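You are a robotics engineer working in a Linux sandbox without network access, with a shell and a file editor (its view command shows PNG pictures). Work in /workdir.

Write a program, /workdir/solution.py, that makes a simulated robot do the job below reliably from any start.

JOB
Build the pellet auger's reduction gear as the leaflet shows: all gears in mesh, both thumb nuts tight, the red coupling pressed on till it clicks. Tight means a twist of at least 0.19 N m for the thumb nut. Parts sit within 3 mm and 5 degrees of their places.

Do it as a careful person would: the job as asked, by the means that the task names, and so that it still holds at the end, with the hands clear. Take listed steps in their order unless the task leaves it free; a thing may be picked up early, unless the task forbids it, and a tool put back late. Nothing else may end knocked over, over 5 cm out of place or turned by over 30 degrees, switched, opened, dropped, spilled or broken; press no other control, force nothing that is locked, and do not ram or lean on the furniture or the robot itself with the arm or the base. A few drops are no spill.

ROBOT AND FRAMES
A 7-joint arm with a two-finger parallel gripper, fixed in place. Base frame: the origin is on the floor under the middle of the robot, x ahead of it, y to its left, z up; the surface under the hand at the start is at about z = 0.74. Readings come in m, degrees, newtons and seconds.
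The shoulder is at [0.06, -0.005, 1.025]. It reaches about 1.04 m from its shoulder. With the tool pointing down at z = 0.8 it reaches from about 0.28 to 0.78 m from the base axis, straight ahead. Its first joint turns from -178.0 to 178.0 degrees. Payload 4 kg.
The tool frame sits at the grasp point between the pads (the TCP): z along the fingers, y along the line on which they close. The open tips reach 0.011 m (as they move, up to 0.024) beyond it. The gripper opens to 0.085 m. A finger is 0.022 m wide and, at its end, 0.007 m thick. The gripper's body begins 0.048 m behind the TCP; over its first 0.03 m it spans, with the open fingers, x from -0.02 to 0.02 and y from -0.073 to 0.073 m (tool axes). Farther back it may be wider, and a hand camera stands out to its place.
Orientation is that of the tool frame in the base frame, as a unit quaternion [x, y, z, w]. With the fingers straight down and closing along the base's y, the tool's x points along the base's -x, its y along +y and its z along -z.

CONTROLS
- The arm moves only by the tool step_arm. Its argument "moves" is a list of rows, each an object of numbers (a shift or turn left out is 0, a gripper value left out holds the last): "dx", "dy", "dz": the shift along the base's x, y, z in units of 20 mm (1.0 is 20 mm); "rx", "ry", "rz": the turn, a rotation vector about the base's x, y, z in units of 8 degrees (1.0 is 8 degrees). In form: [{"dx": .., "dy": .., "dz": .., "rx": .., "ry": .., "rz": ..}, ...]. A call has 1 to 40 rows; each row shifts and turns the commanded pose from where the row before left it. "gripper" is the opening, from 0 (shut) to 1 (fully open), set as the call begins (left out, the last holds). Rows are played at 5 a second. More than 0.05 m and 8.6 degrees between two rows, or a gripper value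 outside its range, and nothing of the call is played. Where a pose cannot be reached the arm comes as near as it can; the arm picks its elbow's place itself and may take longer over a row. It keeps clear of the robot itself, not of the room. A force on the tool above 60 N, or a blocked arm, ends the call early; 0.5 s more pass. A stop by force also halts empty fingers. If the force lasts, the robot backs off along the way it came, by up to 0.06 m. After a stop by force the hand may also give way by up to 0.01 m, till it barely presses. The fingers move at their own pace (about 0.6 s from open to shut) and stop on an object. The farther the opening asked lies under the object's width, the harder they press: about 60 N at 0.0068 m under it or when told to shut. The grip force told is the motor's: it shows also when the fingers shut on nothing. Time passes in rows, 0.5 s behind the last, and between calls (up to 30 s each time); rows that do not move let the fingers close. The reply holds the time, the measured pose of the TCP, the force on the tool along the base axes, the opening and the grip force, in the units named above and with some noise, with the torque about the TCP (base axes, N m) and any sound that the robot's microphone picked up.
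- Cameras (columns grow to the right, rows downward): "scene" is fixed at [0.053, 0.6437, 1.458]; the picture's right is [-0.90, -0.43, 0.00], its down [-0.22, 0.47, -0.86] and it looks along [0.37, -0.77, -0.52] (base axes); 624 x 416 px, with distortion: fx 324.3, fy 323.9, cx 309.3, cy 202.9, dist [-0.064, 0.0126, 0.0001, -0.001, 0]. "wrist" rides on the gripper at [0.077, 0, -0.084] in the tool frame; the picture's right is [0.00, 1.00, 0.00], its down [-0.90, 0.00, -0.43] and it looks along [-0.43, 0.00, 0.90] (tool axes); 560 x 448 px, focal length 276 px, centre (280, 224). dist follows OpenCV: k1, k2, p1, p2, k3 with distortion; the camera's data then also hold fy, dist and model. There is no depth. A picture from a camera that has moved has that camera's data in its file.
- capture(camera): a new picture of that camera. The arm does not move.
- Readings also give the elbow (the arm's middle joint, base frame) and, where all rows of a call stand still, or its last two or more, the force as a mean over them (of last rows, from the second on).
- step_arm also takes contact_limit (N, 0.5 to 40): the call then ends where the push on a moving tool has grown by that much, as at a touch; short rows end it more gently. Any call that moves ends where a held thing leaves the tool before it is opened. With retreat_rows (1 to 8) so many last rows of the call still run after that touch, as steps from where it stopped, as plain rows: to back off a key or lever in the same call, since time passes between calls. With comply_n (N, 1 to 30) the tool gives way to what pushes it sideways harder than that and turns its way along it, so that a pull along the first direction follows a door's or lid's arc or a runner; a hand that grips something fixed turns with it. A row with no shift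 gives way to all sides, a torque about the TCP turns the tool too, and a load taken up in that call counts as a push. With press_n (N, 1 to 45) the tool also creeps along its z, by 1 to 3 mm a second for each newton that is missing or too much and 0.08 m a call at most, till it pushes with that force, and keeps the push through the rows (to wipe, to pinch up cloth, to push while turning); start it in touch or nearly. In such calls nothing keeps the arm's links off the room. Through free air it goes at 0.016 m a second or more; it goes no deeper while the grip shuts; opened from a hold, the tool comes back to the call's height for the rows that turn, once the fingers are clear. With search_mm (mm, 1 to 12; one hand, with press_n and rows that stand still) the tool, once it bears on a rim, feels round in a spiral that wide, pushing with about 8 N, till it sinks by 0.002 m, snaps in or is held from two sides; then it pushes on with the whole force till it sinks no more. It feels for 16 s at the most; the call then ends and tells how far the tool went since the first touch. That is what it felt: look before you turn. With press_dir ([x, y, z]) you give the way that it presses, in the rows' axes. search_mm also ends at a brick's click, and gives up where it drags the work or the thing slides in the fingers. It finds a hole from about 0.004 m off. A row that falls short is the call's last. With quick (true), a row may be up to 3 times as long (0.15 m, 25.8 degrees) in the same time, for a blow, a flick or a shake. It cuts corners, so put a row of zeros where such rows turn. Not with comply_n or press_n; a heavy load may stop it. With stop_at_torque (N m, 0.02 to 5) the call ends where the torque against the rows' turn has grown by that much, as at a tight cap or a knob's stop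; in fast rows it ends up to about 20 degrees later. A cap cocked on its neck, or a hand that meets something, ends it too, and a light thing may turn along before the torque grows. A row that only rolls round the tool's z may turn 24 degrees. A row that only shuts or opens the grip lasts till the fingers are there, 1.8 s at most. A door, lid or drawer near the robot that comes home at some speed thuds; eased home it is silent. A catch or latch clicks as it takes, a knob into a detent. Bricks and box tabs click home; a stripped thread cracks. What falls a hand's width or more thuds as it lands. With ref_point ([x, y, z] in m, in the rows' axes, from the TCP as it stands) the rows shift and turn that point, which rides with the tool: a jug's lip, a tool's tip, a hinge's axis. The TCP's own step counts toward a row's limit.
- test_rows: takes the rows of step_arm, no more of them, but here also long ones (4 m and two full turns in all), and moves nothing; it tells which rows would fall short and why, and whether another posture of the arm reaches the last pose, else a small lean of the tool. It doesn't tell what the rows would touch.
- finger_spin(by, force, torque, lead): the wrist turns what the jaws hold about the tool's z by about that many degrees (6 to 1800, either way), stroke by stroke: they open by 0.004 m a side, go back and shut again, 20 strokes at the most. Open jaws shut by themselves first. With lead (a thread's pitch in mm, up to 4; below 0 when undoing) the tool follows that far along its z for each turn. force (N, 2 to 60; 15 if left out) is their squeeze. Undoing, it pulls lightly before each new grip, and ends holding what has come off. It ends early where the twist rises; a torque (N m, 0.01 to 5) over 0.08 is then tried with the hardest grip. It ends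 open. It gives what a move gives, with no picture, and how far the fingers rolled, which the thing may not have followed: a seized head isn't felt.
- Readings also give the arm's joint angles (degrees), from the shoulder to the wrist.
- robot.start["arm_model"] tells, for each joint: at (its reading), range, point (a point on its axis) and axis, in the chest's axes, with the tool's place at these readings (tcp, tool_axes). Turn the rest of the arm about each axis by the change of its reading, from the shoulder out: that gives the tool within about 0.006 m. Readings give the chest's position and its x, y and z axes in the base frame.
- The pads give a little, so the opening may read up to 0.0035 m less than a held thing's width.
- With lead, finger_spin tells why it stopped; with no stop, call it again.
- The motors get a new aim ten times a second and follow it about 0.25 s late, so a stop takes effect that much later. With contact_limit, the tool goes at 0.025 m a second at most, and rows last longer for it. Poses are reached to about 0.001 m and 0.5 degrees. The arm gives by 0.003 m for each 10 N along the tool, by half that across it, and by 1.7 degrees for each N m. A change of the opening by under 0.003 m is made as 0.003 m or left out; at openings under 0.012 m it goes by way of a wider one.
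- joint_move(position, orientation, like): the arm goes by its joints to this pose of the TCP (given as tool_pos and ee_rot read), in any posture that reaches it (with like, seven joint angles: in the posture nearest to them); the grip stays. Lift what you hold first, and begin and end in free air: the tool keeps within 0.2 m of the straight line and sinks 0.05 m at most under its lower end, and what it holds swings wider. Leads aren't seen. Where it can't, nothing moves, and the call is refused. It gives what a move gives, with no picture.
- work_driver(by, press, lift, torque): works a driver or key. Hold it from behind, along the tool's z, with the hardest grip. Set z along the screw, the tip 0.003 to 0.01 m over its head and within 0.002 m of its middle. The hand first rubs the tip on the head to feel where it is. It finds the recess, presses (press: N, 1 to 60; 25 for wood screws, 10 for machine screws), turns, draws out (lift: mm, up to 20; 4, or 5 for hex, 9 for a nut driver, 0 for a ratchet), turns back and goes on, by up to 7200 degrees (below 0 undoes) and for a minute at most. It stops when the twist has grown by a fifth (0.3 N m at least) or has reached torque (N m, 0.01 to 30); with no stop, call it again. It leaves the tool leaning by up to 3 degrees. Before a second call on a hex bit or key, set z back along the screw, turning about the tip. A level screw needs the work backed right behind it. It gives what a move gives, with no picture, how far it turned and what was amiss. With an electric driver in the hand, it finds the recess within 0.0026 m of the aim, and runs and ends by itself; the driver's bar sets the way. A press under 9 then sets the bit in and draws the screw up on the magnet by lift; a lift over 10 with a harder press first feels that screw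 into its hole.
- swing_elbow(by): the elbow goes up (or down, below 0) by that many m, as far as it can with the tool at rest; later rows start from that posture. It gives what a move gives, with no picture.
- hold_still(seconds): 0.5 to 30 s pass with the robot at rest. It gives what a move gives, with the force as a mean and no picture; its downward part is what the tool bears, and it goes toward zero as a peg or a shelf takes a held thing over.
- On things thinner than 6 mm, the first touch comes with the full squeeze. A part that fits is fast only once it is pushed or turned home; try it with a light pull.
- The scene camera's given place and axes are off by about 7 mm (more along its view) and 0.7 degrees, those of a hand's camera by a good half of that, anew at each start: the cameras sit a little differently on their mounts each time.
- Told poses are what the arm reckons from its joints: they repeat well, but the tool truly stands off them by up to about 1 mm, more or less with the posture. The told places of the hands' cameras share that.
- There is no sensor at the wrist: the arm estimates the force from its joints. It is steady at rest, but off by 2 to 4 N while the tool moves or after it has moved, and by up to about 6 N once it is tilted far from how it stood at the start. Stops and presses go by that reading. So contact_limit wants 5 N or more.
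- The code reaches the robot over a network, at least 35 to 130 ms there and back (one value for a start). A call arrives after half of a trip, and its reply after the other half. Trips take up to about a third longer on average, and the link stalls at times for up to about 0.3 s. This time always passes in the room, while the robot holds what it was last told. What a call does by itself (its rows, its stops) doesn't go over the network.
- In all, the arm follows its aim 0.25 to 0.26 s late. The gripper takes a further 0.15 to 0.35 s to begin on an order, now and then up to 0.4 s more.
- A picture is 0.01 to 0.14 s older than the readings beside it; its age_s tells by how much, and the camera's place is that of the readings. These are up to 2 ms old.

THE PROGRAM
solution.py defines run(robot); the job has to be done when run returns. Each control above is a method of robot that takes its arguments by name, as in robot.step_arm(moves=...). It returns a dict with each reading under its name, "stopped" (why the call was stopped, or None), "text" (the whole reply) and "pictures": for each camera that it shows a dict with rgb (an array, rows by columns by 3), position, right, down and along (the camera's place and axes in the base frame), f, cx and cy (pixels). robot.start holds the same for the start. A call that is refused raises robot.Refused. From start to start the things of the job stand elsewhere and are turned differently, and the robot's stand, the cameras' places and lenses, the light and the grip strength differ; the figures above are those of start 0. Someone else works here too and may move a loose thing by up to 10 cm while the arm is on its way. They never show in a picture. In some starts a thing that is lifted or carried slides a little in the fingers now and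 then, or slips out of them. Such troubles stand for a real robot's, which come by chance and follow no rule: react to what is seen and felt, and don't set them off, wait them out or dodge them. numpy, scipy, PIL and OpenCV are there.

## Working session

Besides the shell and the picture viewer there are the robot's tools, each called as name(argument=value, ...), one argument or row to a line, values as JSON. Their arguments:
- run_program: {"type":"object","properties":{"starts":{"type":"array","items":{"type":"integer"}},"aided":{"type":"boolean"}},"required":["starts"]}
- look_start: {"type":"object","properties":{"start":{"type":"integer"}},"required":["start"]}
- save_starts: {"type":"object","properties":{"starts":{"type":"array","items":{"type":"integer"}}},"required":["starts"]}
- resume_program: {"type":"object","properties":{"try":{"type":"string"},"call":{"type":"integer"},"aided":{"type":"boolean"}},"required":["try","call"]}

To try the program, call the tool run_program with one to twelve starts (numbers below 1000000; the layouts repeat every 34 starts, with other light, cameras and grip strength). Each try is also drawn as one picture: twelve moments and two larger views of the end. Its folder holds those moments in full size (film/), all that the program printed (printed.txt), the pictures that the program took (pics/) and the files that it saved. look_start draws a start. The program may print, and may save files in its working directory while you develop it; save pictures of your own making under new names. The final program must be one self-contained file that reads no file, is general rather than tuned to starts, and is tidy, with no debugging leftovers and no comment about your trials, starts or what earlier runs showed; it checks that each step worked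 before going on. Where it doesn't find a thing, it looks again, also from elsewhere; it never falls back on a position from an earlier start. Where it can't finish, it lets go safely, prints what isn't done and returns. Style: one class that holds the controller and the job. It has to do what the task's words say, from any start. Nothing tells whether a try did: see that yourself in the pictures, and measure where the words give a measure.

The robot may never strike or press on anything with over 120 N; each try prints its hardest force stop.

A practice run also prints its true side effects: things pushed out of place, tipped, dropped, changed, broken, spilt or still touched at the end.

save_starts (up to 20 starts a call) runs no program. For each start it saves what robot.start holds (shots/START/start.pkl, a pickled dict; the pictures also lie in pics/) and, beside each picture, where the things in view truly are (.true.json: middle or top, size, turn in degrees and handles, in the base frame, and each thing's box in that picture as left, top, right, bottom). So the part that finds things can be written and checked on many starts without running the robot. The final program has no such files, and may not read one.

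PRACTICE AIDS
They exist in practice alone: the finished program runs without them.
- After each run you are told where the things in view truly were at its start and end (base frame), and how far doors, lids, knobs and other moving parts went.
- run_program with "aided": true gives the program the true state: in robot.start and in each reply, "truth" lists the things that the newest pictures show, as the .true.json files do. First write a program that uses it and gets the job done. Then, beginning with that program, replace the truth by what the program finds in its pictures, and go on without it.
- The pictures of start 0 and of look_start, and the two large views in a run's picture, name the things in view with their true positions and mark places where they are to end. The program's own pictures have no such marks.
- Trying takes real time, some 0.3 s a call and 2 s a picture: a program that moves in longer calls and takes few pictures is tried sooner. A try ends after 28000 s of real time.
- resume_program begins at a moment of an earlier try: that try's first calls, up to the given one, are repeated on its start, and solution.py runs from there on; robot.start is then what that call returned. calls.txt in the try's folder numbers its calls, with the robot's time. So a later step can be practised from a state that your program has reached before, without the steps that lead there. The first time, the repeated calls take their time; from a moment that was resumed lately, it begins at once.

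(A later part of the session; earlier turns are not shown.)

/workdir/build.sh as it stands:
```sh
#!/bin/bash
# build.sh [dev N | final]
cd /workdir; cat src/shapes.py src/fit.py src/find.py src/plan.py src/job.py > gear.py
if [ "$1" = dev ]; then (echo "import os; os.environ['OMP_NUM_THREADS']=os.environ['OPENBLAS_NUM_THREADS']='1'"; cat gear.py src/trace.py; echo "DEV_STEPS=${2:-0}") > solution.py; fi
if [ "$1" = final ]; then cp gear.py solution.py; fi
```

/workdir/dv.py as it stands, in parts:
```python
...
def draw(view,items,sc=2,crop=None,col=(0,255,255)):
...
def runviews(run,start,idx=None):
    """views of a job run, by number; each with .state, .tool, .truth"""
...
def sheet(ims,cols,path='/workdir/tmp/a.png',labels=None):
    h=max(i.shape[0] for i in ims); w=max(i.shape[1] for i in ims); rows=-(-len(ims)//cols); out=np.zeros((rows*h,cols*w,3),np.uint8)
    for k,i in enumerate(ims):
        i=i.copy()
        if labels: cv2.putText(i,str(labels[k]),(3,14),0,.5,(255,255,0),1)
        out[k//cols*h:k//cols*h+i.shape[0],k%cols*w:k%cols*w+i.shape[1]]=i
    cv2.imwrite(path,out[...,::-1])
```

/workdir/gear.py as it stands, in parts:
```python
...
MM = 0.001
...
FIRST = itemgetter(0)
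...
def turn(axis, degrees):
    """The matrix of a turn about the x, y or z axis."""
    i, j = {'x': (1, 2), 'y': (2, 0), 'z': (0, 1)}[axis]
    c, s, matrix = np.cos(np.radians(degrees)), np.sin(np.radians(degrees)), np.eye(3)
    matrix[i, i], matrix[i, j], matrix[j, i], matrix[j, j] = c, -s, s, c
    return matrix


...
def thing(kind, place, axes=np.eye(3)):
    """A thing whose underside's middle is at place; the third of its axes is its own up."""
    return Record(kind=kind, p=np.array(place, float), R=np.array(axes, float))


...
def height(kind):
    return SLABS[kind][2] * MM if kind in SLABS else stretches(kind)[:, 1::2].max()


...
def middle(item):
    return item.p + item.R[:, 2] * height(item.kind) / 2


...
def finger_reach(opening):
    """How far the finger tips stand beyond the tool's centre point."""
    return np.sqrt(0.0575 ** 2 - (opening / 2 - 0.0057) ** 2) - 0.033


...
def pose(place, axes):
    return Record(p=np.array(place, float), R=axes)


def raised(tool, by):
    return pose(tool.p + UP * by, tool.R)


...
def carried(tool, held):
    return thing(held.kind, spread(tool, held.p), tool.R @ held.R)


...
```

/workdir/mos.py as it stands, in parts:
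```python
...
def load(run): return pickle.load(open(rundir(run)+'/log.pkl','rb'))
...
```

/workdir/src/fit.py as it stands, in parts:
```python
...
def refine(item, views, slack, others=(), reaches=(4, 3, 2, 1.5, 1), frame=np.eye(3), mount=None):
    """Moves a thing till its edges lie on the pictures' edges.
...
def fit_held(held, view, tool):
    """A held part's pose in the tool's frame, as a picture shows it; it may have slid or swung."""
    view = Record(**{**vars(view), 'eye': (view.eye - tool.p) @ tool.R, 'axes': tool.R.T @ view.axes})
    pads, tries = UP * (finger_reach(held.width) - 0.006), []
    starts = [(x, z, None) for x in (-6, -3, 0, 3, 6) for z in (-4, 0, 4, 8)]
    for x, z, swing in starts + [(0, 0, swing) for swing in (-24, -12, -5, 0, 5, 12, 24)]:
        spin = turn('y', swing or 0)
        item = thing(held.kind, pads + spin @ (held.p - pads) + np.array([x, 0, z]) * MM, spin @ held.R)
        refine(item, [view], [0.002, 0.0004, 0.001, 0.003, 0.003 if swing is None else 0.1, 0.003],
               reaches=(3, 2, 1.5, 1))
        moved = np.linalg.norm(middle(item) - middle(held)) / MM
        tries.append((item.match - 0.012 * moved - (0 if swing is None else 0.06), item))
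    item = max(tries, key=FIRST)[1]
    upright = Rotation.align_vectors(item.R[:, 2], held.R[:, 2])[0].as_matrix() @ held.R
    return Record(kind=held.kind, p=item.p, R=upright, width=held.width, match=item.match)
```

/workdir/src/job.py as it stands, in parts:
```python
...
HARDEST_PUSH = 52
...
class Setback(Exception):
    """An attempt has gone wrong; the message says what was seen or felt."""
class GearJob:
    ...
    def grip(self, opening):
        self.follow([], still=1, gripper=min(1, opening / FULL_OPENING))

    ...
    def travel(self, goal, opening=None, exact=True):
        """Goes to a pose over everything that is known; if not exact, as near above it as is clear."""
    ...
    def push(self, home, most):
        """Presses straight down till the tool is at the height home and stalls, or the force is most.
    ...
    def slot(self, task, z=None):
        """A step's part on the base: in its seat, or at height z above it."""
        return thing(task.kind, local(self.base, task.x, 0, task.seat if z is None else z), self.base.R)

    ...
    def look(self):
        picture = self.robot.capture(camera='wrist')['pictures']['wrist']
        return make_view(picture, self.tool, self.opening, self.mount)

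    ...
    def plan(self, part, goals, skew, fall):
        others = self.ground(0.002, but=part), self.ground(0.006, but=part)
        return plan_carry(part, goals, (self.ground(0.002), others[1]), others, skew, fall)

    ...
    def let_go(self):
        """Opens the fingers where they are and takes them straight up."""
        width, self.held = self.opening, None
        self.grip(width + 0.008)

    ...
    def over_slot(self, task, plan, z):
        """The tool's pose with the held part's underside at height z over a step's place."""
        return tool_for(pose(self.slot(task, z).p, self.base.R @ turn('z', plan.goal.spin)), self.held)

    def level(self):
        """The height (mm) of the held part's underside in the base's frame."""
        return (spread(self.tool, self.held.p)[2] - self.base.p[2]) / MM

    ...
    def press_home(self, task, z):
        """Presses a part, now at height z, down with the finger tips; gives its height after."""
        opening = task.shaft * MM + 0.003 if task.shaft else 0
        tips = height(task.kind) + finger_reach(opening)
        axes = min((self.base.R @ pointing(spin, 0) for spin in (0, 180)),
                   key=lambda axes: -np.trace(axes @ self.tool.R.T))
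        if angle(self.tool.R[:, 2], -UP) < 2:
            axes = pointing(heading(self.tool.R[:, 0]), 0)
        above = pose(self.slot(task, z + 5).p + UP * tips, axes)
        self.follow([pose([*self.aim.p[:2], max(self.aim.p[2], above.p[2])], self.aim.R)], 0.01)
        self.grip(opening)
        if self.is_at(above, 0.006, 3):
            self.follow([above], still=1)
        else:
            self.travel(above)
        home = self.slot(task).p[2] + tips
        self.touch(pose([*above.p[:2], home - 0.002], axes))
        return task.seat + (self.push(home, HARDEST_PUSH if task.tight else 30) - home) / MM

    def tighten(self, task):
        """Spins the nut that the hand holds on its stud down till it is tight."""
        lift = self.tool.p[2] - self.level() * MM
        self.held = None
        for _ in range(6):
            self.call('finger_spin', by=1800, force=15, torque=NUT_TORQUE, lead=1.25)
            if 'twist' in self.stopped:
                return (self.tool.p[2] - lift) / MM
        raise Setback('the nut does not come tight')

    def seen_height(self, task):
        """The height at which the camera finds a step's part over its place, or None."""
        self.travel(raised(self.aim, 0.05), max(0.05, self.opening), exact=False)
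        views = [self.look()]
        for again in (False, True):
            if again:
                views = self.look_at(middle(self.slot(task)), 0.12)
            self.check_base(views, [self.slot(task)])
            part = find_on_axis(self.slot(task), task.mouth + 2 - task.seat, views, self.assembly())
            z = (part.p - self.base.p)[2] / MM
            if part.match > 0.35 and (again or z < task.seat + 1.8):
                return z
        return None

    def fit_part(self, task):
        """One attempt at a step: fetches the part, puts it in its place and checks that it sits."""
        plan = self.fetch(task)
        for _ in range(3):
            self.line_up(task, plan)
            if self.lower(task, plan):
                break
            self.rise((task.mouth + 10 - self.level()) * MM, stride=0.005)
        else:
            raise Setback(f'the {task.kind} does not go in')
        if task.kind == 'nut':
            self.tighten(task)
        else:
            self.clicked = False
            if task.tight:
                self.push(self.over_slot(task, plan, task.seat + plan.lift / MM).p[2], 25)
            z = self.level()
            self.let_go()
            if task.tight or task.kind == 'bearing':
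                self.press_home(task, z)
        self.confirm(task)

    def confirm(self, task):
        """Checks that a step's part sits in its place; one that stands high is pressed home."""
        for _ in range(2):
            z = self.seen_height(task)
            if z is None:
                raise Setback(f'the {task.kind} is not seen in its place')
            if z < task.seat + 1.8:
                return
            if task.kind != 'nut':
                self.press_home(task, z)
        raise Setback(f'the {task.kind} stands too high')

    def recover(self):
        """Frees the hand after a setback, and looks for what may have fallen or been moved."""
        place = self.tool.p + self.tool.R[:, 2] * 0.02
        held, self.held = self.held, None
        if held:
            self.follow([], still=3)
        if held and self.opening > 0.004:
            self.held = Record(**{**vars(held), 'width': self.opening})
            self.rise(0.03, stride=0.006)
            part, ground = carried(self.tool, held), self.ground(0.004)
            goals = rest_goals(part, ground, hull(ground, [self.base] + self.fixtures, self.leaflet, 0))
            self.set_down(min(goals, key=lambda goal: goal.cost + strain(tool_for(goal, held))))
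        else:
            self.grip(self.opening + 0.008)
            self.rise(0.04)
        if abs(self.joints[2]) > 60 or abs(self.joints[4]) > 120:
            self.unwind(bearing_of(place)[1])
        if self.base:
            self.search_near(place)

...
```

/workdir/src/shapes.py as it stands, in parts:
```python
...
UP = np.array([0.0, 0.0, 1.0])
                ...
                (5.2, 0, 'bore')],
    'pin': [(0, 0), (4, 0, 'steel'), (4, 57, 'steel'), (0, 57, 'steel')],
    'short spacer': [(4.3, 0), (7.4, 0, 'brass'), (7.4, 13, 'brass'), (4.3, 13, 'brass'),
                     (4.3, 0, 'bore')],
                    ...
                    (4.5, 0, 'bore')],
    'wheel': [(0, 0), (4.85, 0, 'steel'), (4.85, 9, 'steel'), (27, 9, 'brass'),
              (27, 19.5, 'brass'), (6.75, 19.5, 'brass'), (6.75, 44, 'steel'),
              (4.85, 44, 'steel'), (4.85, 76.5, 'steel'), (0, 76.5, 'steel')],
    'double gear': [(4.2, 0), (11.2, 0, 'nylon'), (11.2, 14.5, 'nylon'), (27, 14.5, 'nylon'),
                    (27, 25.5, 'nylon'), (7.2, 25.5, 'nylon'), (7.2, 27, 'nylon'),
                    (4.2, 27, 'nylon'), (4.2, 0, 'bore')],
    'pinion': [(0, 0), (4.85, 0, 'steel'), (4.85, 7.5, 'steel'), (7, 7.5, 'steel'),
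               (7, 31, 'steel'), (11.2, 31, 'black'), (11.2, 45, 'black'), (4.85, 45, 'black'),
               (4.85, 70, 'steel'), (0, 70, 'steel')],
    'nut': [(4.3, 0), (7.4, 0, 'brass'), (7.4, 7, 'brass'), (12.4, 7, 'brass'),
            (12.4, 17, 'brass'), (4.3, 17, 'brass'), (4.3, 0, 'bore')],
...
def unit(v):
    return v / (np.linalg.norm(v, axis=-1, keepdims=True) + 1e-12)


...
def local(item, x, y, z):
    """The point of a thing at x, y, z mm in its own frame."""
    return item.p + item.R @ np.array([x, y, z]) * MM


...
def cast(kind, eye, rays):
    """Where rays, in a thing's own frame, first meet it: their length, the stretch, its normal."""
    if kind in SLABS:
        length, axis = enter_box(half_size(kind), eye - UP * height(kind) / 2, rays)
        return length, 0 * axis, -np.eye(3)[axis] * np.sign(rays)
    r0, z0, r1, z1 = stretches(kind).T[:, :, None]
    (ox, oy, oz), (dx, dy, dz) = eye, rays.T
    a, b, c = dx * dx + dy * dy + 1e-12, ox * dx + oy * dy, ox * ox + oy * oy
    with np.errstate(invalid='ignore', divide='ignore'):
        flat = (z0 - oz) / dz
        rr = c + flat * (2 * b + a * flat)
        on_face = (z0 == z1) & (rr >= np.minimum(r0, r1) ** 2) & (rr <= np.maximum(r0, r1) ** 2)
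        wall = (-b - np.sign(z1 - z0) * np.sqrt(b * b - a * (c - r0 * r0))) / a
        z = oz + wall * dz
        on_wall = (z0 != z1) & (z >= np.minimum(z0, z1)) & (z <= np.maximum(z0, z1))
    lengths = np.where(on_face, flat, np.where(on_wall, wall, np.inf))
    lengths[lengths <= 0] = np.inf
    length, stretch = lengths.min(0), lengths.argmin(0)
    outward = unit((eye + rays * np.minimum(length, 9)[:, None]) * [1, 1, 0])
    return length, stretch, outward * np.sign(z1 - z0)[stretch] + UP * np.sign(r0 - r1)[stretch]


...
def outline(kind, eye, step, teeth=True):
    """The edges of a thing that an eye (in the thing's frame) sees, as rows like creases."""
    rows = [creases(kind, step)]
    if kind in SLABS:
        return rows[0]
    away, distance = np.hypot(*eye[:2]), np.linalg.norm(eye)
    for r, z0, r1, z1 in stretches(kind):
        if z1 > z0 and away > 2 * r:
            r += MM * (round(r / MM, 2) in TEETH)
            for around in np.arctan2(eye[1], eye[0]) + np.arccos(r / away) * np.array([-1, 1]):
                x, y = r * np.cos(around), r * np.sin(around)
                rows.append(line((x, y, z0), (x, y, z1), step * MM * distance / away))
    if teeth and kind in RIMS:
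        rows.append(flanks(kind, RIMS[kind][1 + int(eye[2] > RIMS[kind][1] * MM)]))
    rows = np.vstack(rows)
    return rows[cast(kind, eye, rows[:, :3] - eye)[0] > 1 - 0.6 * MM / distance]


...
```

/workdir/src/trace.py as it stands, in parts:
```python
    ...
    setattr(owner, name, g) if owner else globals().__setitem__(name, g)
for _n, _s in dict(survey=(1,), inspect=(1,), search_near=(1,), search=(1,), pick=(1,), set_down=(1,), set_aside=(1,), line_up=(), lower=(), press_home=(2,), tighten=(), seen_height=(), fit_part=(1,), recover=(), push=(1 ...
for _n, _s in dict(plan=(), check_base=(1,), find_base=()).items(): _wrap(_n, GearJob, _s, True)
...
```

View /workdir/tmp/a.png

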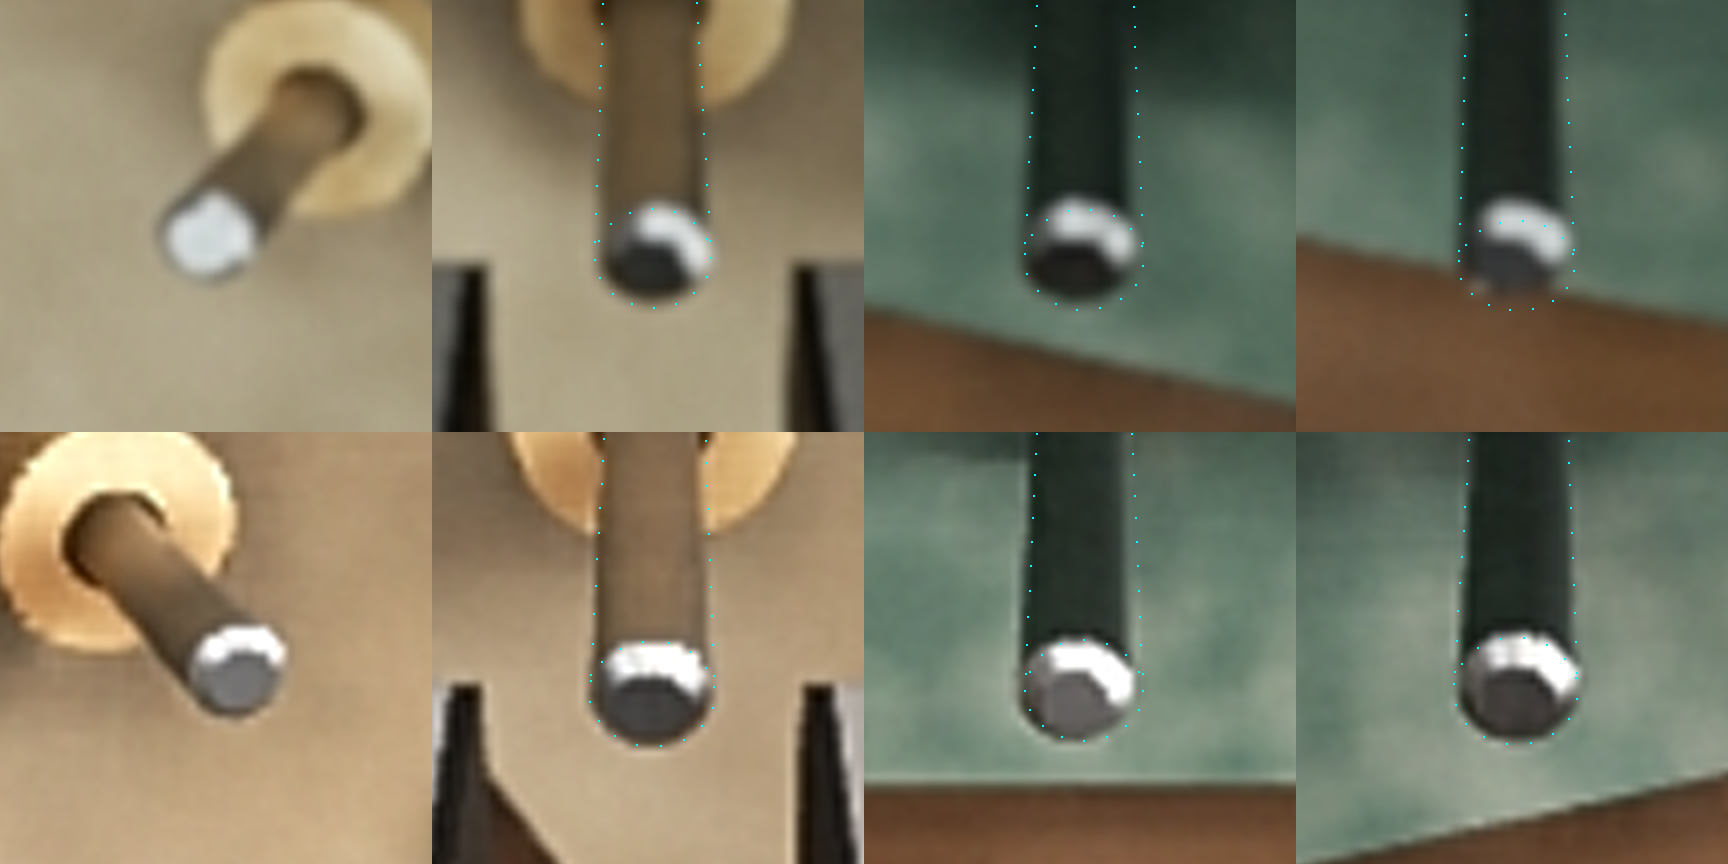

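```bash
cd /workdir && python3 - <<'E'
import json
for t in json.load(open('shots/3/pics/000_wrist.true.json'))[:40] if isinstance(json.load(open('shots/3/pics/000_wrist.true.json')),list) else json.load(open('shots/3/pics/000_scene.true.json')).get('things'):
    print({k:v for k,v in t.items() if k in('name','size','middle')})
E
python3 - <<'E'
p='/workdir/src/shapes.py'; s=open(p).read()
s=s.replace("""    'pin': [(0, 0), (4, 0, 'steel'), (4, 57, 'steel'), (0, 57, 'steel')],
""","""    'pin': [(0, 0), (2.6, 0, 'steel'), (3.9, 1.5, 'steel'), (3.9, 55.5, 'steel'),
            (2.6, 57, 'steel'), (0, 57, 'steel')],
""")
s=s.replace("""    'wheel': [(0, 0), (4.85, 0, 'steel'), (4.85, 9, 'steel'), (27, 9, 'brass'),
              (27, 19.5, 'brass'), (6.75, 19.5, 'brass'), (6.75, 44, 'steel'),
              (4.85, 44, 'steel'), (4.85, 76.5, 'steel'), (0, 76.5, 'steel')],
""","""    'wheel': [(0, 0), (3.5, 0, 'steel'), (4.85, 1.5, 'steel'), (4.85, 9, 'steel'),
              (27, 9, 'brass'), (27, 19.5, 'brass'), (6.75, 19.5, 'brass'), (6.75, 44, 'steel'),
              (4.85, 44, 'steel'), (4.85, 75, 'steel'), (3.5, 76.5, 'steel'), (0, 76.5, 'steel')],
""")
s=s.replace("""    'pinion': [(0, 0), (4.85, 0, 'steel'), (4.85, 7.5, 'steel'), (7, 7.5, 'steel'),
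               (7, 31, 'steel'), (11.2, 31, 'black'), (11.2, 45, 'black'), (4.85, 45, 'black'),
               (4.85, 70, 'steel'), (0, 70, 'steel')],
""","""    'pinion': [(0, 0), (3.5, 0, 'steel'), (4.85, 1.5, 'steel'), (4.85, 7.5, 'steel'),
               (7, 7.5, 'steel'), (7, 31, 'steel'), (11.2, 31, 'black'), (11.2, 45, 'black'),
               (4.85, 45, 'black'), (4.85, 68.5, 'steel'), (3.5, 70, 'steel'), (0, 70, 'steel')],
""")
s=s.replace("""    a, b, c = dx * dx + dy * dy + 1e-12, ox * dx + oy * dy, ox * ox + oy * oy
""","""    a, b, c = dx * dx + dy * dy + 1e-12, ox * dx + oy * dy, ox * ox + oy * oy
    taper = (r1 - r0) / np.where(z0 == z1, np.inf, z1 - z0)
    start, growth = r0 + taper * (oz - z0), taper * dz
""")
s=s.replace("""        wall = (-b - np.sign(z1 - z0) * np.sqrt(b * b - a * (c - r0 * r0))) / a
""","""        a, b, c = a - growth * growth, b - start * growth, c - start * start
        wall = (-b - np.sign(z1 - z0) * np.sqrt(b * b - a * c)) / a
""")
s=s.replace("""    return length, stretch, outward * np.sign(z1 - z0)[stretch] + UP * np.sign(r0 - r1)[stretch]
""","""    return length, stretch, unit(outward * (z1 - z0)[stretch] + UP * (r0 - r1)[stretch])
""")
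s=s.replace("        if z1 > z0 and away > 2 * r:","        if z1 > z0 and r1 == r and away > 2 * r:")
open(p,'w').write(s)
E
./build.sh; cat > tmp/s1.py <<'E'
import sys; sys.path.insert(0,'/workdir')
from dv import *
ims=[]
for s in (3,9):
    V=runviews(22,s,(27,28,29,30,35))
    for n in (28,29,30,35):
        v=V[n]; h=V[28 if n<35 else 35].state['held']; it=carried(v.tool,h)
        ims.append(draw(v,[it],10,(local(it,0,0,3),20)))
        f=fit_held(h,v,v.tool); print(f.p*1e3,f.match)
sheet(ims,4)
E
python3 tmp/s1.py
```

```text
{'name': 'gear base', 'size': [0.264, 0.08, 0.079]}
{'name': 'sealed bearing', 'size': [0.026, 0.026, 0.008]}
{'name': 'sealed bearing', 'size': [0.026, 0.026, 0.008]}
{'name': 'axle pin', 'size': [0.008, 0.008, 0.057]}
{'name': 'double gear', 'size': [0.057, 0.058, 0.027]}
{'name': 'short spacer', 'size': [0.015, 0.014, 0.013]}
{'name': 'long spacer', 'size': [0.018, 0.017, 0.041]}
{'name': 'sealed bearing', 'size': [0.026, 0.026, 0.008]}
{'name': 'sealed bearing', 'size': [0.026, 0.026, 0.008]}
{'name': 'axle pin', 'size': [0.008, 0.008, 0.057]}
{'name': 'double gear', 'size': [0.057, 0.058, 0.027]}
{'name': 'short spacer', 'size': [0.015, 0.014, 0.013]}
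{'name': 'long spacer', 'size': [0.018, 0.017, 0.041]}
{'name': 'brass gear wheel', 'size': [0.057, 0.058, 0.077]}
{'name': 'motor pinion', 'size': [0.025, 0.025, 0.07]}
{'name': 'bearing plate', 'size': [0.25, 0.046, 0.01]}
[-1.85 -0.07 43.16] 0.2661138146807747
[-1.09 -0.09 42.62] 0.32255566212783765
[ 1.13 -0.1  39.92] 0.43509911717224486
[-2.05 -0.04 43.84] 0.31173890646865865
[-0.57 -0.14 42.39] 0.5389886052898164
[-0.48 -0.16 42.49] 0.5701047866785398
[-0.13 -0.12 42.47] 0.5363188970372856
[-0.2  -0.16 43.14] 0.535441234014035
```

View /workdir/tmp/a.png

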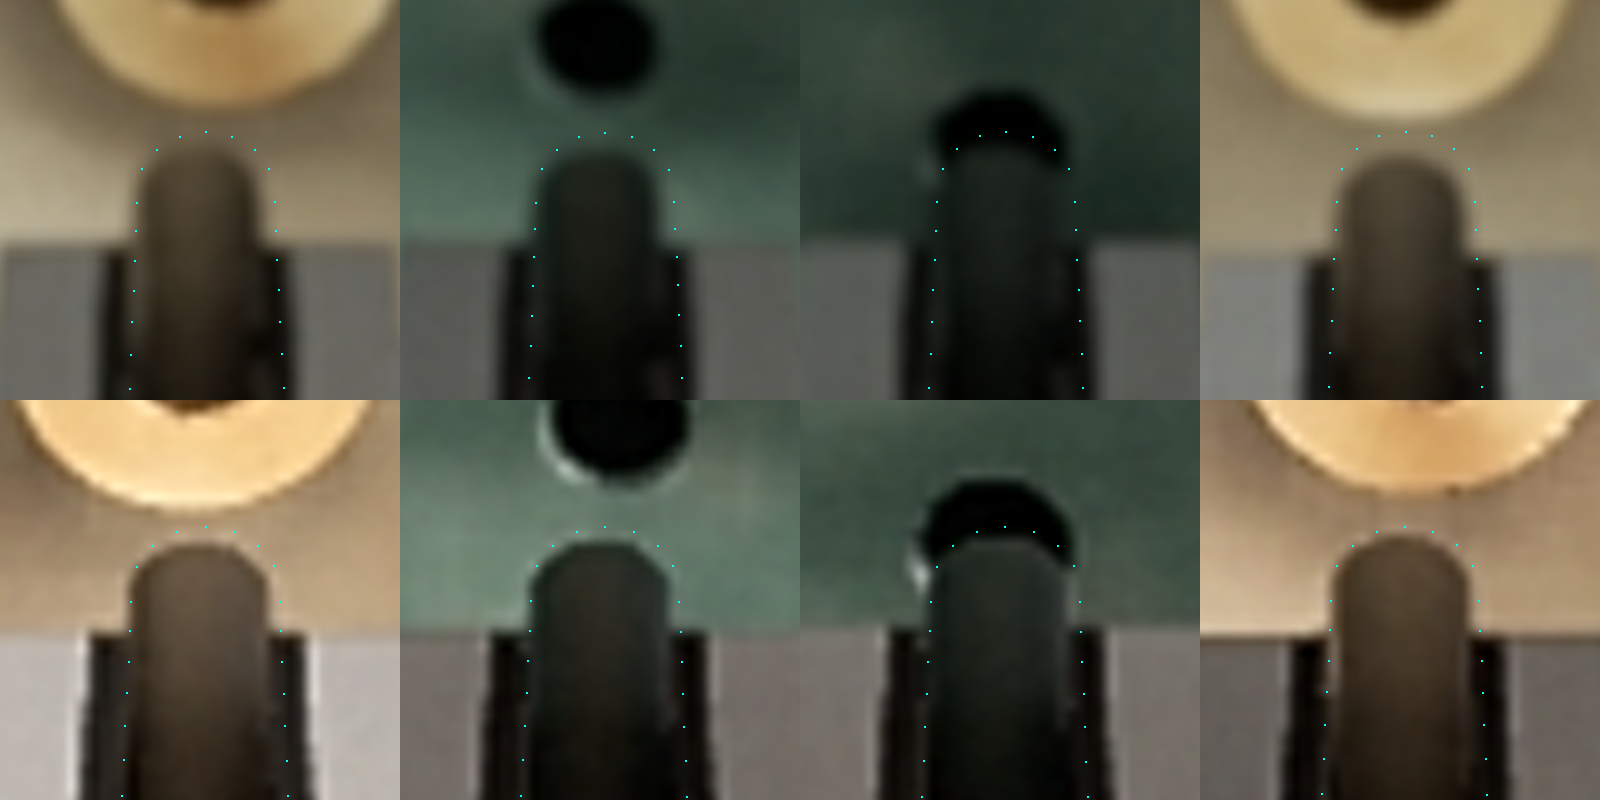

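```bash
cd /workdir && python3 - <<'E'
p='/workdir/src/fit.py'; s=open(p).read()
a=s.index("    pads, tries = UP"); b=s.index("    item = max(tries, key=FIRST)[1]")
s=s[:a]+'''    pads, reaches = UP * (finger_reach(held.width) - 0.006), (3, 2, 1.5, 1)
    item = refine(thing(held.kind, held.p, held.R), [view], [0.0004, 0.0003, 0.0001, 1e-4, 0.002, 1e-4],
                  reaches=reaches)
    tries = [(item.match + 0.07, item)]
    starts = [(x, z, None) for x in (-6, -3, 0, 3, 6) for z in (-4, 0, 4, 8)]
    for x, z, swing in starts + [(0, 0, swing) for swing in (-24, -12, -5, 0, 5, 12, 24)]:
        spin = turn('y', swing or 0)
        item = thing(held.kind, pads + spin @ (held.p - pads) + np.array([x, 0, z]) * MM, spin @ held.R)
        refine(item, [view], [0.002, 0.0004, 0.001, 0.003, 0.003 if swing is None else 0.1, 0.003],
               reaches=reaches)
        moved = np.linalg.norm(middle(item) - middle(held)) / MM
        tries.append((item.match - 0.01 * moved - (0 if swing is None else 0.06), item))
'''+s[b:]
open(p,'w').write(s)

p='/workdir/src/job.py'; s=open(p).read()
s=s.replace('''        return task.seat + (self.push(home, HARDEST_PUSH if task.tight else 30) - home) / MM
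''','''        firm = task.kind in ('bearing', 'coupling')
        return task.seat + (self.push(home, HARDEST_PUSH if firm else 20) - home) / MM
''')
s=s.replace('''        self.travel(raised(self.aim, 0.05), max(0.05, self.opening), exact=False)
        views = [self.look()]
''','''        top = self.slot(task).p[2] + height(task.kind) + finger_reach(self.opening)
        self.travel(pose([*self.aim.p[:2], max(self.aim.p[2], top + 0.025)], self.aim.R), exact=False)
        self.grip(max(0.05, self.opening))
        views = [self.look()]
''')
a=s.index("        if task.kind == 'nut':\n            self.tighten(task)"); b=s.index("    def recover(self):")
s=s[:a]+'''        if task.tight:
            self.push(self.over_slot(task, plan, task.seat + plan.lift / MM).p[2], 25)
        z = self.level()
        if task.kind == 'nut':
            self.tighten(task, z)
        else:
            self.let_go()
            if task.kind in ('bearing', 'coupling'):
                self.press_home(task, z)
        self.confirm(task)

    def confirm(self, task):
        """Checks that a step's part sits in its place; one that stands high is pressed home."""
        for _ in range(2):
            z = self.seen_height(task)
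            if z is None:
                raise Setback(f'the {task.kind} is not seen in its place')
            if z < task.seat + 1.8:
                return
            if task.kind != 'nut':
                self.press_home(task, z)
        raise Setback(f'the {task.kind} stands too high')

'''+s[b:]
s=s.replace('''    def tighten(self, task):
        """Spins the nut that the hand holds on its stud down till it is tight."""
        lift = self.tool.p[2] - self.level() * MM
''','''    def tighten(self, task, z):
        """Spins the nut that the hand holds at height z on its stud down till it is tight."""
        lift = self.tool.p[2] - z * MM
''')
open(p,'w').write(s)
E
sed -i 's/tighten=()/tighten=(2,)/' src/trace.py; ./build.sh dev 0
```

```text
(no output)
```

run_program(
  starts=[4,6,7,9,3,13],
  aided=true,
)

```text
start 4: the program ran to its end; ended at 1437 s after 944 calls; force stops 0; side effects: none; picture: runs/023_start4/film.png
truly, at the start (base frame, m): gear base middle [0.486, 0.341, 0.779], turned -45.0 degrees; sealed bearing middle [0.573, 0.375, 0.744], turned 148.0 degrees; sealed bearing middle [0.243, 0.304, 0.744], turned -165.0 degrees; axle pin middle [0.341, 0.465, 0.78], turned -45.0 degrees; double gear middle [0.202, 0.429, 0.765], turned 129.0 degrees; short spacer middle [0.332, 0.436, 0.758], turned 140.0 degrees; long spacer middle [0.508, 0.51, 0.76], turned -68.0 degrees; sealed bearing middle [0.834, 0.146, 0.756], turned -134.0 degrees; sealed bearing middle [0.85, 0.204, 0.756], turned 117.0 degrees; axle pin middle [0.643, 0.193, 0.78], turned -39.0 degrees; double gear middle [0.56, 0.048, 0.753], turned 73.0 degrees; short spacer middle [0.705, -0.011, 0.758], turned 162.0 degrees; long spacer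 middle [0.75, -0.037, 0.76], turned 36.0 degrees; brass gear wheel middle [0.382, 0.237, 0.788], turned 172.0 degrees; motor pinion middle [0.479, 0.165, 0.775], turned 77.0 degrees; bearing plate middle [0.403, 0.227, 0.745], turned 163.0 degrees
truly, at the end (base frame, m): gear base middle [0.486, 0.34, 0.779], turned -45.0 degrees; axle pin middle [0.472, 0.354, 0.775], turned -58.0 degrees; double gear middle [0.472, 0.354, 0.769], turned 40.0 degrees; sealed bearing middle [0.834, 0.146, 0.756], turned -134.0 degrees; sealed bearing middle [0.85, 0.204, 0.756], turned 117.0 degrees; axle pin middle [0.499, 0.327, 0.775], turned -23.0 degrees; double gear middle [0.499, 0.327, 0.782], turned 75.0 degrees; brass gear wheel middle [0.445, 0.381, 0.789], turned -173.0 degrees; motor pinion middle [0.527, 0.299, 0.786], turned 87.0 degrees; bearing plate middle [0.486, 0.34, 0.802], turned -45.0 degrees; thumb nut middle [0.239, 0.566, 0.76], turned -150.0 degrees; thumb nut middle [0.58, -0.046, 0.748], turned -130.0 degrees; drive coupling middle [0.138, 0.582, 0.752], turned 136.0 degrees; parts board middle [0.286, 0.52, 0.754], turned -45.0 degrees; leaflet middle [0.668, 0.61, 0.873], turned -40.0 degrees; parts board middle [0.704, 0.144, 0.754], turned -39.0 degrees
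Step 3: the bearing slipped from the fingers.
Step 5: the short spacer is not seen in its place.
Step 5: the short spacer slipped from the fingers.
Step 5: the short spacer is not seen in its place.
Step 6: the wheel does not go in.
Step 11: the long spacer slipped from the fingers.
Step 13: the base is no longer where it was.
Step 13: the base is no longer where it was.
Step 13: the base is no longer where it was.
Step 13: the base is no longer where it was.
Step 13: the base is no longer where it was.
Step 13: the base is no longer where it was.
Step 13: the base is no longer where it was.
Step 13: the plate slipped from the fingers.
Step 13: the base is no longer where it was.
Step 13: the base is no longer where it was.
Not fitted: plate, bearing, bearing, nut, nut, coupling.
sim 1437 real 2156 cpu 84 MB 379

start 6: the program ran to its end; ended at 1363 s after 909 calls; force stops 0; side effects: none; picture: runs/023_start6/film.png
truly, at the start (base frame, m): gear base middle [0.406, 0.463, 0.779], turned -39.0 degrees; sealed bearing middle [0.258, 0.245, 0.744], turned -84.0 degrees; sealed bearing middle [0.393, 0.353, 0.744], turned 152.0 degrees; axle pin middle [0.248, 0.577, 0.78], turned -45.0 degrees; double gear middle [0.184, 0.836, 0.753], turned -88.0 degrees; long spacer middle [0.107, 0.731, 0.76], turned 13.0 degrees; sealed bearing middle [0.763, 0.142, 0.744], turned 107.0 degrees; sealed bearing middle [0.444, 0.278, 0.744], turned 178.0 degrees; axle pin middle [0.542, 0.264, 0.78], turned -45.0 degrees; double gear middle [0.6, 0.028, 0.753], turned -79.0 degrees; short spacer middle [0.328, 0.38, 0.746], turned -44.0 degrees; long spacer middle [0.658, 0.224, 0.772], turned 119.0 degrees; brass gear wheel middle [0.469, 0.555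, 0.778], turned -123.0 degrees; motor pinion middle [0.658, 0.161, 0.787], turned -162.0 degrees; bearing plate middle [0.289, 0.338, 0.745], turned -47.0 degrees; thumb nut middle [0.188, 0.542, 0.76], turned 87.0 degrees
truly, at the end (base frame, m): gear base middle [0.406, 0.463, 0.779], turned -39.0 degrees; sealed bearing middle [0.258, 0.245, 0.744], turned -84.0 degrees; double gear middle [0.391, 0.474, 0.769], turned -49.0 degrees; sealed bearing middle [0.763, 0.142, 0.744], turned 107.0 degrees; double gear middle [0.421, 0.451, 0.782], turned 25.0 degrees; long spacer middle [0.32, 0.532, 0.776], turned 173.0 degrees; brass gear wheel middle [0.36, 0.498, 0.789], turned -115.0 degrees; bearing plate middle [0.404, 0.461, 0.819], turned -39.0 degrees; thumb nut middle [0.188, 0.542, 0.76], turned 87.0 degrees; thumb nut middle [0.59, 0.287, 0.76], turned -90.0 degrees; drive coupling middle [0.3, 0.741, 0.752], turned -2.0 degrees
Step 5: the short spacer is not seen in its place.
Step 8: the short spacer is no longer where it was.
Step 13: the base is no longer where it was.
Step 13: the base is no longer where it was.
Step 13: the base is no longer where it was.
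Step 13: the base is no longer where it was.
Step 13: the base is no longer where it was.
Step 13: the base is no longer where it was.
Step 13: the base is no longer where it was.
Step 13: the base is no longer where it was.
Step 13: the plate slipped from the fingers.
Step 13: no plate is in sight.
Not fitted: plate, bearing, bearing, nut, nut, coupling.
sim 1363 real 2008 cpu 90 MB 370

start 7: the program ran to its end; ended at 8327 s after 4571 calls; force stops 0; side effects: none; picture: runs/023_start7/film.png
truly, at the start (base frame, m): gear base middle [0.442, 0.4, 0.779], turned -45.0 degrees; sealed bearing middle [0.101, 0.449, 0.744], turned -29.0 degrees; sealed bearing middle [0.077, 0.684, 0.744], turned 14.0 degrees; double gear middle [0.297, 0.38, 0.753], turned 124.0 degrees; short spacer middle [0.278, 0.451, 0.746], turned -177.0 degrees; long spacer middle [0.239, 0.696, 0.772], turned -103.0 degrees; sealed bearing middle [0.557, 0.408, 0.744], turned 67.0 degrees; sealed bearing middle [0.697, 0.076, 0.756], turned 149.0 degrees; axle pin middle [0.639, 0.227, 0.78], turned -44.0 degrees; double gear middle [0.385, 0.322, 0.753], turned 75.0 degrees; short spacer middle [0.462, 0.235, 0.746], turned 35.0 degrees; long spacer middle [0.819, 0.19, 0.772], turned 74.0 degrees; brass gear wheel middle [0.216, 0.812, 0.778], turned -72.0 degrees; motor pinion middle [0.451, 0.523, 0.775], turned -120.0 degrees; bearing plate middle [0.279, 0.281, 0.745], turned 146.0 degrees; thumb nut middle [0.127, 0.543, 0.76], turned 20.0 degrees
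truly, at the end (base frame, m): gear base middle [0.442, 0.399, 0.779], turned -45.0 degrees; sealed bearing middle [0.077, 0.684, 0.744], turned 14.0 degrees; axle pin middle [0.428, 0.413, 0.774], turned -65.0 degrees; double gear middle [0.455, 0.385, 0.782], turned 55.0 degrees; short spacer middle [0.428, 0.413, 0.79], turned 135.0 degrees; long spacer middle [0.364, 0.478, 0.776], turned -89.0 degrees; sealed bearing middle [0.697, 0.076, 0.756], turned 149.0 degrees; axle pin middle [0.455, 0.386, 0.775], turned -22.0 degrees; double gear middle [0.428, 0.413, 0.77], turned 19.0 degrees; long spacer middle [0.519, 0.322, 0.776], turned 96.0 degrees; brass gear wheel middle [0.402, 0.441, 0.789], turned -85.0 degrees; motor pinion middle [0.482, 0.359, 0.787], turned -125.0 degrees; bearing plate middle [0.392, 0.376, 0.783], turned -75.0 degrees; thumb nut middle [0.127, 0.543, 0.76], turned 20.0 degrees; thumb nut middle [0.405, 0.156, 0.748], turned 155.0 degrees; drive coupling middle [0.575, 0.433, 0.752], turned 142.0 degrees
Step 6: the wheel does not go in.
Step 13: the plate slipped from the fingers.
Step 13: no plate is where it seemed to be.
Step 13: no plate is where it seemed to be.
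Step 13: no plate is where it seemed to be.
Step 13: no plate is where it seemed to be.
Step 13: no plate is where it seemed to be.
Step 13: no plate is where it seemed to be.
Step 13: no plate is where it seemed to be.
Step 13: the plate is no longer where it was.
Step 13: the plate is no longer where it was.
Not fitted: plate, bearing, bearing, nut, nut, coupling.
sim 8327 real 8941 cpu 999 MB 370

start 9: the program ran to its end; ended at 967 s after 652 calls; force stops 0; side effects: none; picture: runs/023_start9/film.png
truly, at the start (base frame, m): gear base middle [0.481, 0.329, 0.779], turned -45.0 degrees; sealed bearing middle [0.224, 0.299, 0.744], turned -73.0 degrees; axle pin middle [0.271, 0.465, 0.78], turned -45.0 degrees; double gear middle [0.455, 0.495, 0.753], turned 127.0 degrees; long spacer middle [0.278, 0.538, 0.772], turned -87.0 degrees; sealed bearing middle [0.499, 0.05, 0.756], turned -7.0 degrees; sealed bearing middle [0.568, 0.084, 0.756], turned -116.0 degrees; axle pin middle [0.578, 0.158, 0.78], turned -45.0 degrees; double gear middle [0.695, -0.033, 0.753], turned -83.0 degrees; short spacer middle [0.596, 0.217, 0.758], turned -24.0 degrees; long spacer middle [0.774, 0.185, 0.76], turned 161.0 degrees; brass gear wheel middle [0.391, 0.51, 0.781], turned 129.0 degrees; motor pinion middle [0.61, 0.389, 0.775], turned 92.0 degrees; bearing plate middle [0.348, 0.202, 0.745], turned 161.0 degrees; thumb nut middle [0.247, 0.726, 0.748], turned -18.0 degrees; thumb nut middle [0.526, -0.072, 0.748], turned -104.0 degrees
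truly, at the end (base frame, m): gear base middle [0.481, 0.329, 0.779], turned -45.0 degrees; double gear middle [0.468, 0.343, 0.769], turned 60.0 degrees; long spacer middle [0.403, 0.407, 0.776], turned -75.0 degrees; sealed bearing middle [0.499, 0.05, 0.756], turned -7.0 degrees; sealed bearing middle [0.522, 0.289, 0.755], turned -135.0 degrees; double gear middle [0.495, 0.316, 0.782], turned -75.0 degrees; short spacer middle [0.495, 0.316, 0.762], turned 4.0 degrees; long spacer middle [0.559, 0.251, 0.776], turned 161.0 degrees; brass gear wheel middle [0.441, 0.37, 0.789], turned -140.0 degrees; motor pinion middle [0.522, 0.289, 0.786], turned 91.0 degrees; bearing plate middle [0.404, 0.244, 0.745], turned 150.0 degrees; thumb nut middle [0.247, 0.726, 0.748], turned -18.0 degrees; thumb nut middle [0.526, -0.072, 0.748], turned -104.0 degrees; drive coupling middle [0.157, 0.398, 0.764], turned -50.0 degrees; parts board middle [0.633, 0.103, 0.754], turned -45.0 degrees; parts board middle [0.215, 0.52, 0.754], turned -45.0 degrees
Step 13: the base is no longer where it was.
Step 13: the base is no longer where it was.
Step 13: the plate is no longer where it was.
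Step 13: the base is no longer where it was.
Step 13: the base is no longer where it was.
Step 13: the base is no longer where it was.
Step 13: the base is no longer where it was.
Step 13: the base is no longer where it was.
Step 13: the base is no longer where it was.
Step 13: the plate slipped from the fingers.
While clearing the hand: the plate slipped from the fingers.
Not fitted: plate, bearing, bearing, nut, nut, coupling.
sim 967 real 1381 cpu 71 MB 379

start 3: the program ran to its end; ended at 1147 s after 734 calls; force stops 0; side effects: none; picture: runs/023_start3/film.png
truly, at the start (base frame, m): gear base middle [0.436, 0.412, 0.779], turned 126.0 degrees; sealed bearing middle [0.345, 0.15, 0.744], turned 66.0 degrees; sealed bearing middle [0.149, 0.695, 0.752], turned 1.0 degrees; axle pin middle [0.235, 0.5, 0.78], turned -45.0 degrees; double gear middle [0.261, 0.741, 0.753], turned -167.0 degrees; short spacer middle [0.026, 0.654, 0.746], turned -149.0 degrees; long spacer middle [0.16, 0.763, 0.76], turned 76.0 degrees; sealed bearing middle [0.335, 0.344, 0.744], turned 82.0 degrees; sealed bearing middle [0.232, 0.248, 0.744], turned 114.0 degrees; axle pin middle [0.528, 0.121, 0.78], turned -36.0 degrees; double gear middle [0.67, -0.035, 0.753], turned -174.0 degrees; short spacer middle [0.576, 0.261, 0.747], turned 42.0 degrees; long spacer middle [0.593, 0.048, 0.772], turned -68.0 degrees; brass gear wheel middle [0.0, 0.594, 0.778], turned -143.0 degrees; motor pinion middle [0.508, 0.473, 0.775], turned 63.0 degrees; bearing plate middle [0.335, 0.246, 0.745], turned -44.0 degrees
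truly, at the end (base frame, m): gear base middle [0.436, 0.412, 0.779], turned 127.0 degrees; sealed bearing middle [0.345, 0.15, 0.744], turned 66.0 degrees; sealed bearing middle [0.148, 0.695, 0.752], turned 1.0 degrees; axle pin middle [0.447, 0.397, 0.775], turned -72.0 degrees; double gear middle [0.447, 0.396, 0.769], turned 107.0 degrees; axle pin middle [0.425, 0.427, 0.774], turned 8.0 degrees; double gear middle [0.425, 0.428, 0.782], turned -155.0 degrees; brass gear wheel middle [0.47, 0.366, 0.789], turned 150.0 degrees; motor pinion middle [0.402, 0.458, 0.787], turned 67.0 degrees; bearing plate middle [0.436, 0.412, 0.802], turned 127.0 degrees; thumb nut middle [0.115, 0.569, 0.76], turned 55.0 degrees; drive coupling middle [0.037, 0.482, 0.752], turned 61.0 degrees; leaflet middle [0.562, 0.618, 0.873], turned -47.0 degrees; parts board middle [0.18, 0.555, 0.754], turned -45.0 degrees; parts board middle [0.591, 0.075, 0.754], turned -36.0 degrees
Step 13: the fingers did not close on the plate.
Step 13: the base is no longer where it was.
Step 13: the base is no longer where it was.
Step 13: the base is no longer where it was.
Step 13: the base is no longer where it was.
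Step 13: the base is no longer where it was.
Step 13: the base is no longer where it was.
Step 13: the base is no longer where it was.
Step 13: the base is no longer where it was.
Step 13: the base is no longer where it was.
Not fitted: plate, bearing, bearing, nut, nut, coupling.
sim 1147 real 1555 cpu 75 MB 379

start 13: the program ran to its end; ended at 1102 s after 741 calls; force stops 0; side effects: none; picture: runs/023_start13/film.png
truly, at the start (base frame, m): gear base middle [0.565, 0.028, 0.779], turned 99.0 degrees; sealed bearing middle [0.414, 0.282, 0.756], turned 23.0 degrees; sealed bearing middle [0.426, 0.133, 0.754], turned -177.0 degrees; axle pin middle [0.52, 0.224, 0.78], turned -89.0 degrees; double gear middle [0.394, 0.478, 0.753], turned 76.0 degrees; short spacer middle [0.518, 0.519, 0.746], turned 35.0 degrees; long spacer middle [0.708, 0.399, 0.76], turned 120.0 degrees; sealed bearing middle [0.703, -0.123, 0.744], turned 137.0 degrees; sealed bearing middle [0.533, -0.43, 0.744], turned -75.0 degrees; axle pin middle [0.514, -0.184, 0.78], turned -95.0 degrees; double gear middle [0.442, -0.187, 0.765], turned 39.0 degrees; short spacer middle [0.59, -0.184, 0.758], turned -105.0 degrees; long spacer middle [0.548, -0.218, 0.772], turned -178.0 degrees; brass gear wheel middle [0.432, 0.01, 0.788], turned 152.0 degrees; motor pinion middle [0.706, -0.287, 0.775], turned 54.0 degrees; bearing plate middle [0.414, 0.02, 0.745], turned -97.0 degrees
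truly, at the end (base frame, m): gear base middle [0.565, 0.028, 0.779], turned 99.0 degrees; sealed bearing middle [0.414, 0.282, 0.756], turned 23.0 degrees; axle pin middle [0.568, 0.009, 0.774], turned -126.0 degrees; double gear middle [0.562, 0.047, 0.782], turned -3.0 degrees; long spacer middle [0.547, 0.136, 0.776], turned 91.0 degrees; sealed bearing middle [0.533, -0.43, 0.744], turned -75.0 degrees; axle pin middle [0.562, 0.047, 0.774], turned -61.0 degrees; double gear middle [0.568, 0.009, 0.769], turned -5.0 degrees; long spacer middle [0.582, -0.081, 0.776], turned -169.0 degrees; brass gear wheel middle [0.573, -0.029, 0.789], turned 140.0 degrees; motor pinion middle [0.556, 0.085, 0.786], turned 87.0 degrees; bearing plate middle [0.565, 0.028, 0.802], turned 99.0 degrees; thumb nut middle [0.325, 0.17, 0.748], turned 158.0 degrees; thumb nut middle [0.313, -0.196, 0.748], turned -91.0 degrees; drive coupling middle [0.59, 0.307, 0.764], turned 140.0 degrees; leaflet middle [0.868, 0.032, 0.873], turned -91.0 degrees
Step 5: the short spacer is not seen in its place.
Step 13: the base is no longer where it was.
Step 13: the base is no longer where it was.
Step 13: the base is no longer where it was.
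Step 13: the base is no longer where it was.
Step 13: the base is no longer where it was.
Step 13: the base is no longer where it was.
Step 13: the base is no longer where it was.
Step 13: the base is no longer where it was.
Step 13: the base is no longer where it was.
Step 13: the base is no longer where it was.
Not fitted: plate, bearing, bearing, nut, nut, coupling.
sim 1102 real 1565 cpu 102 MB 379
```

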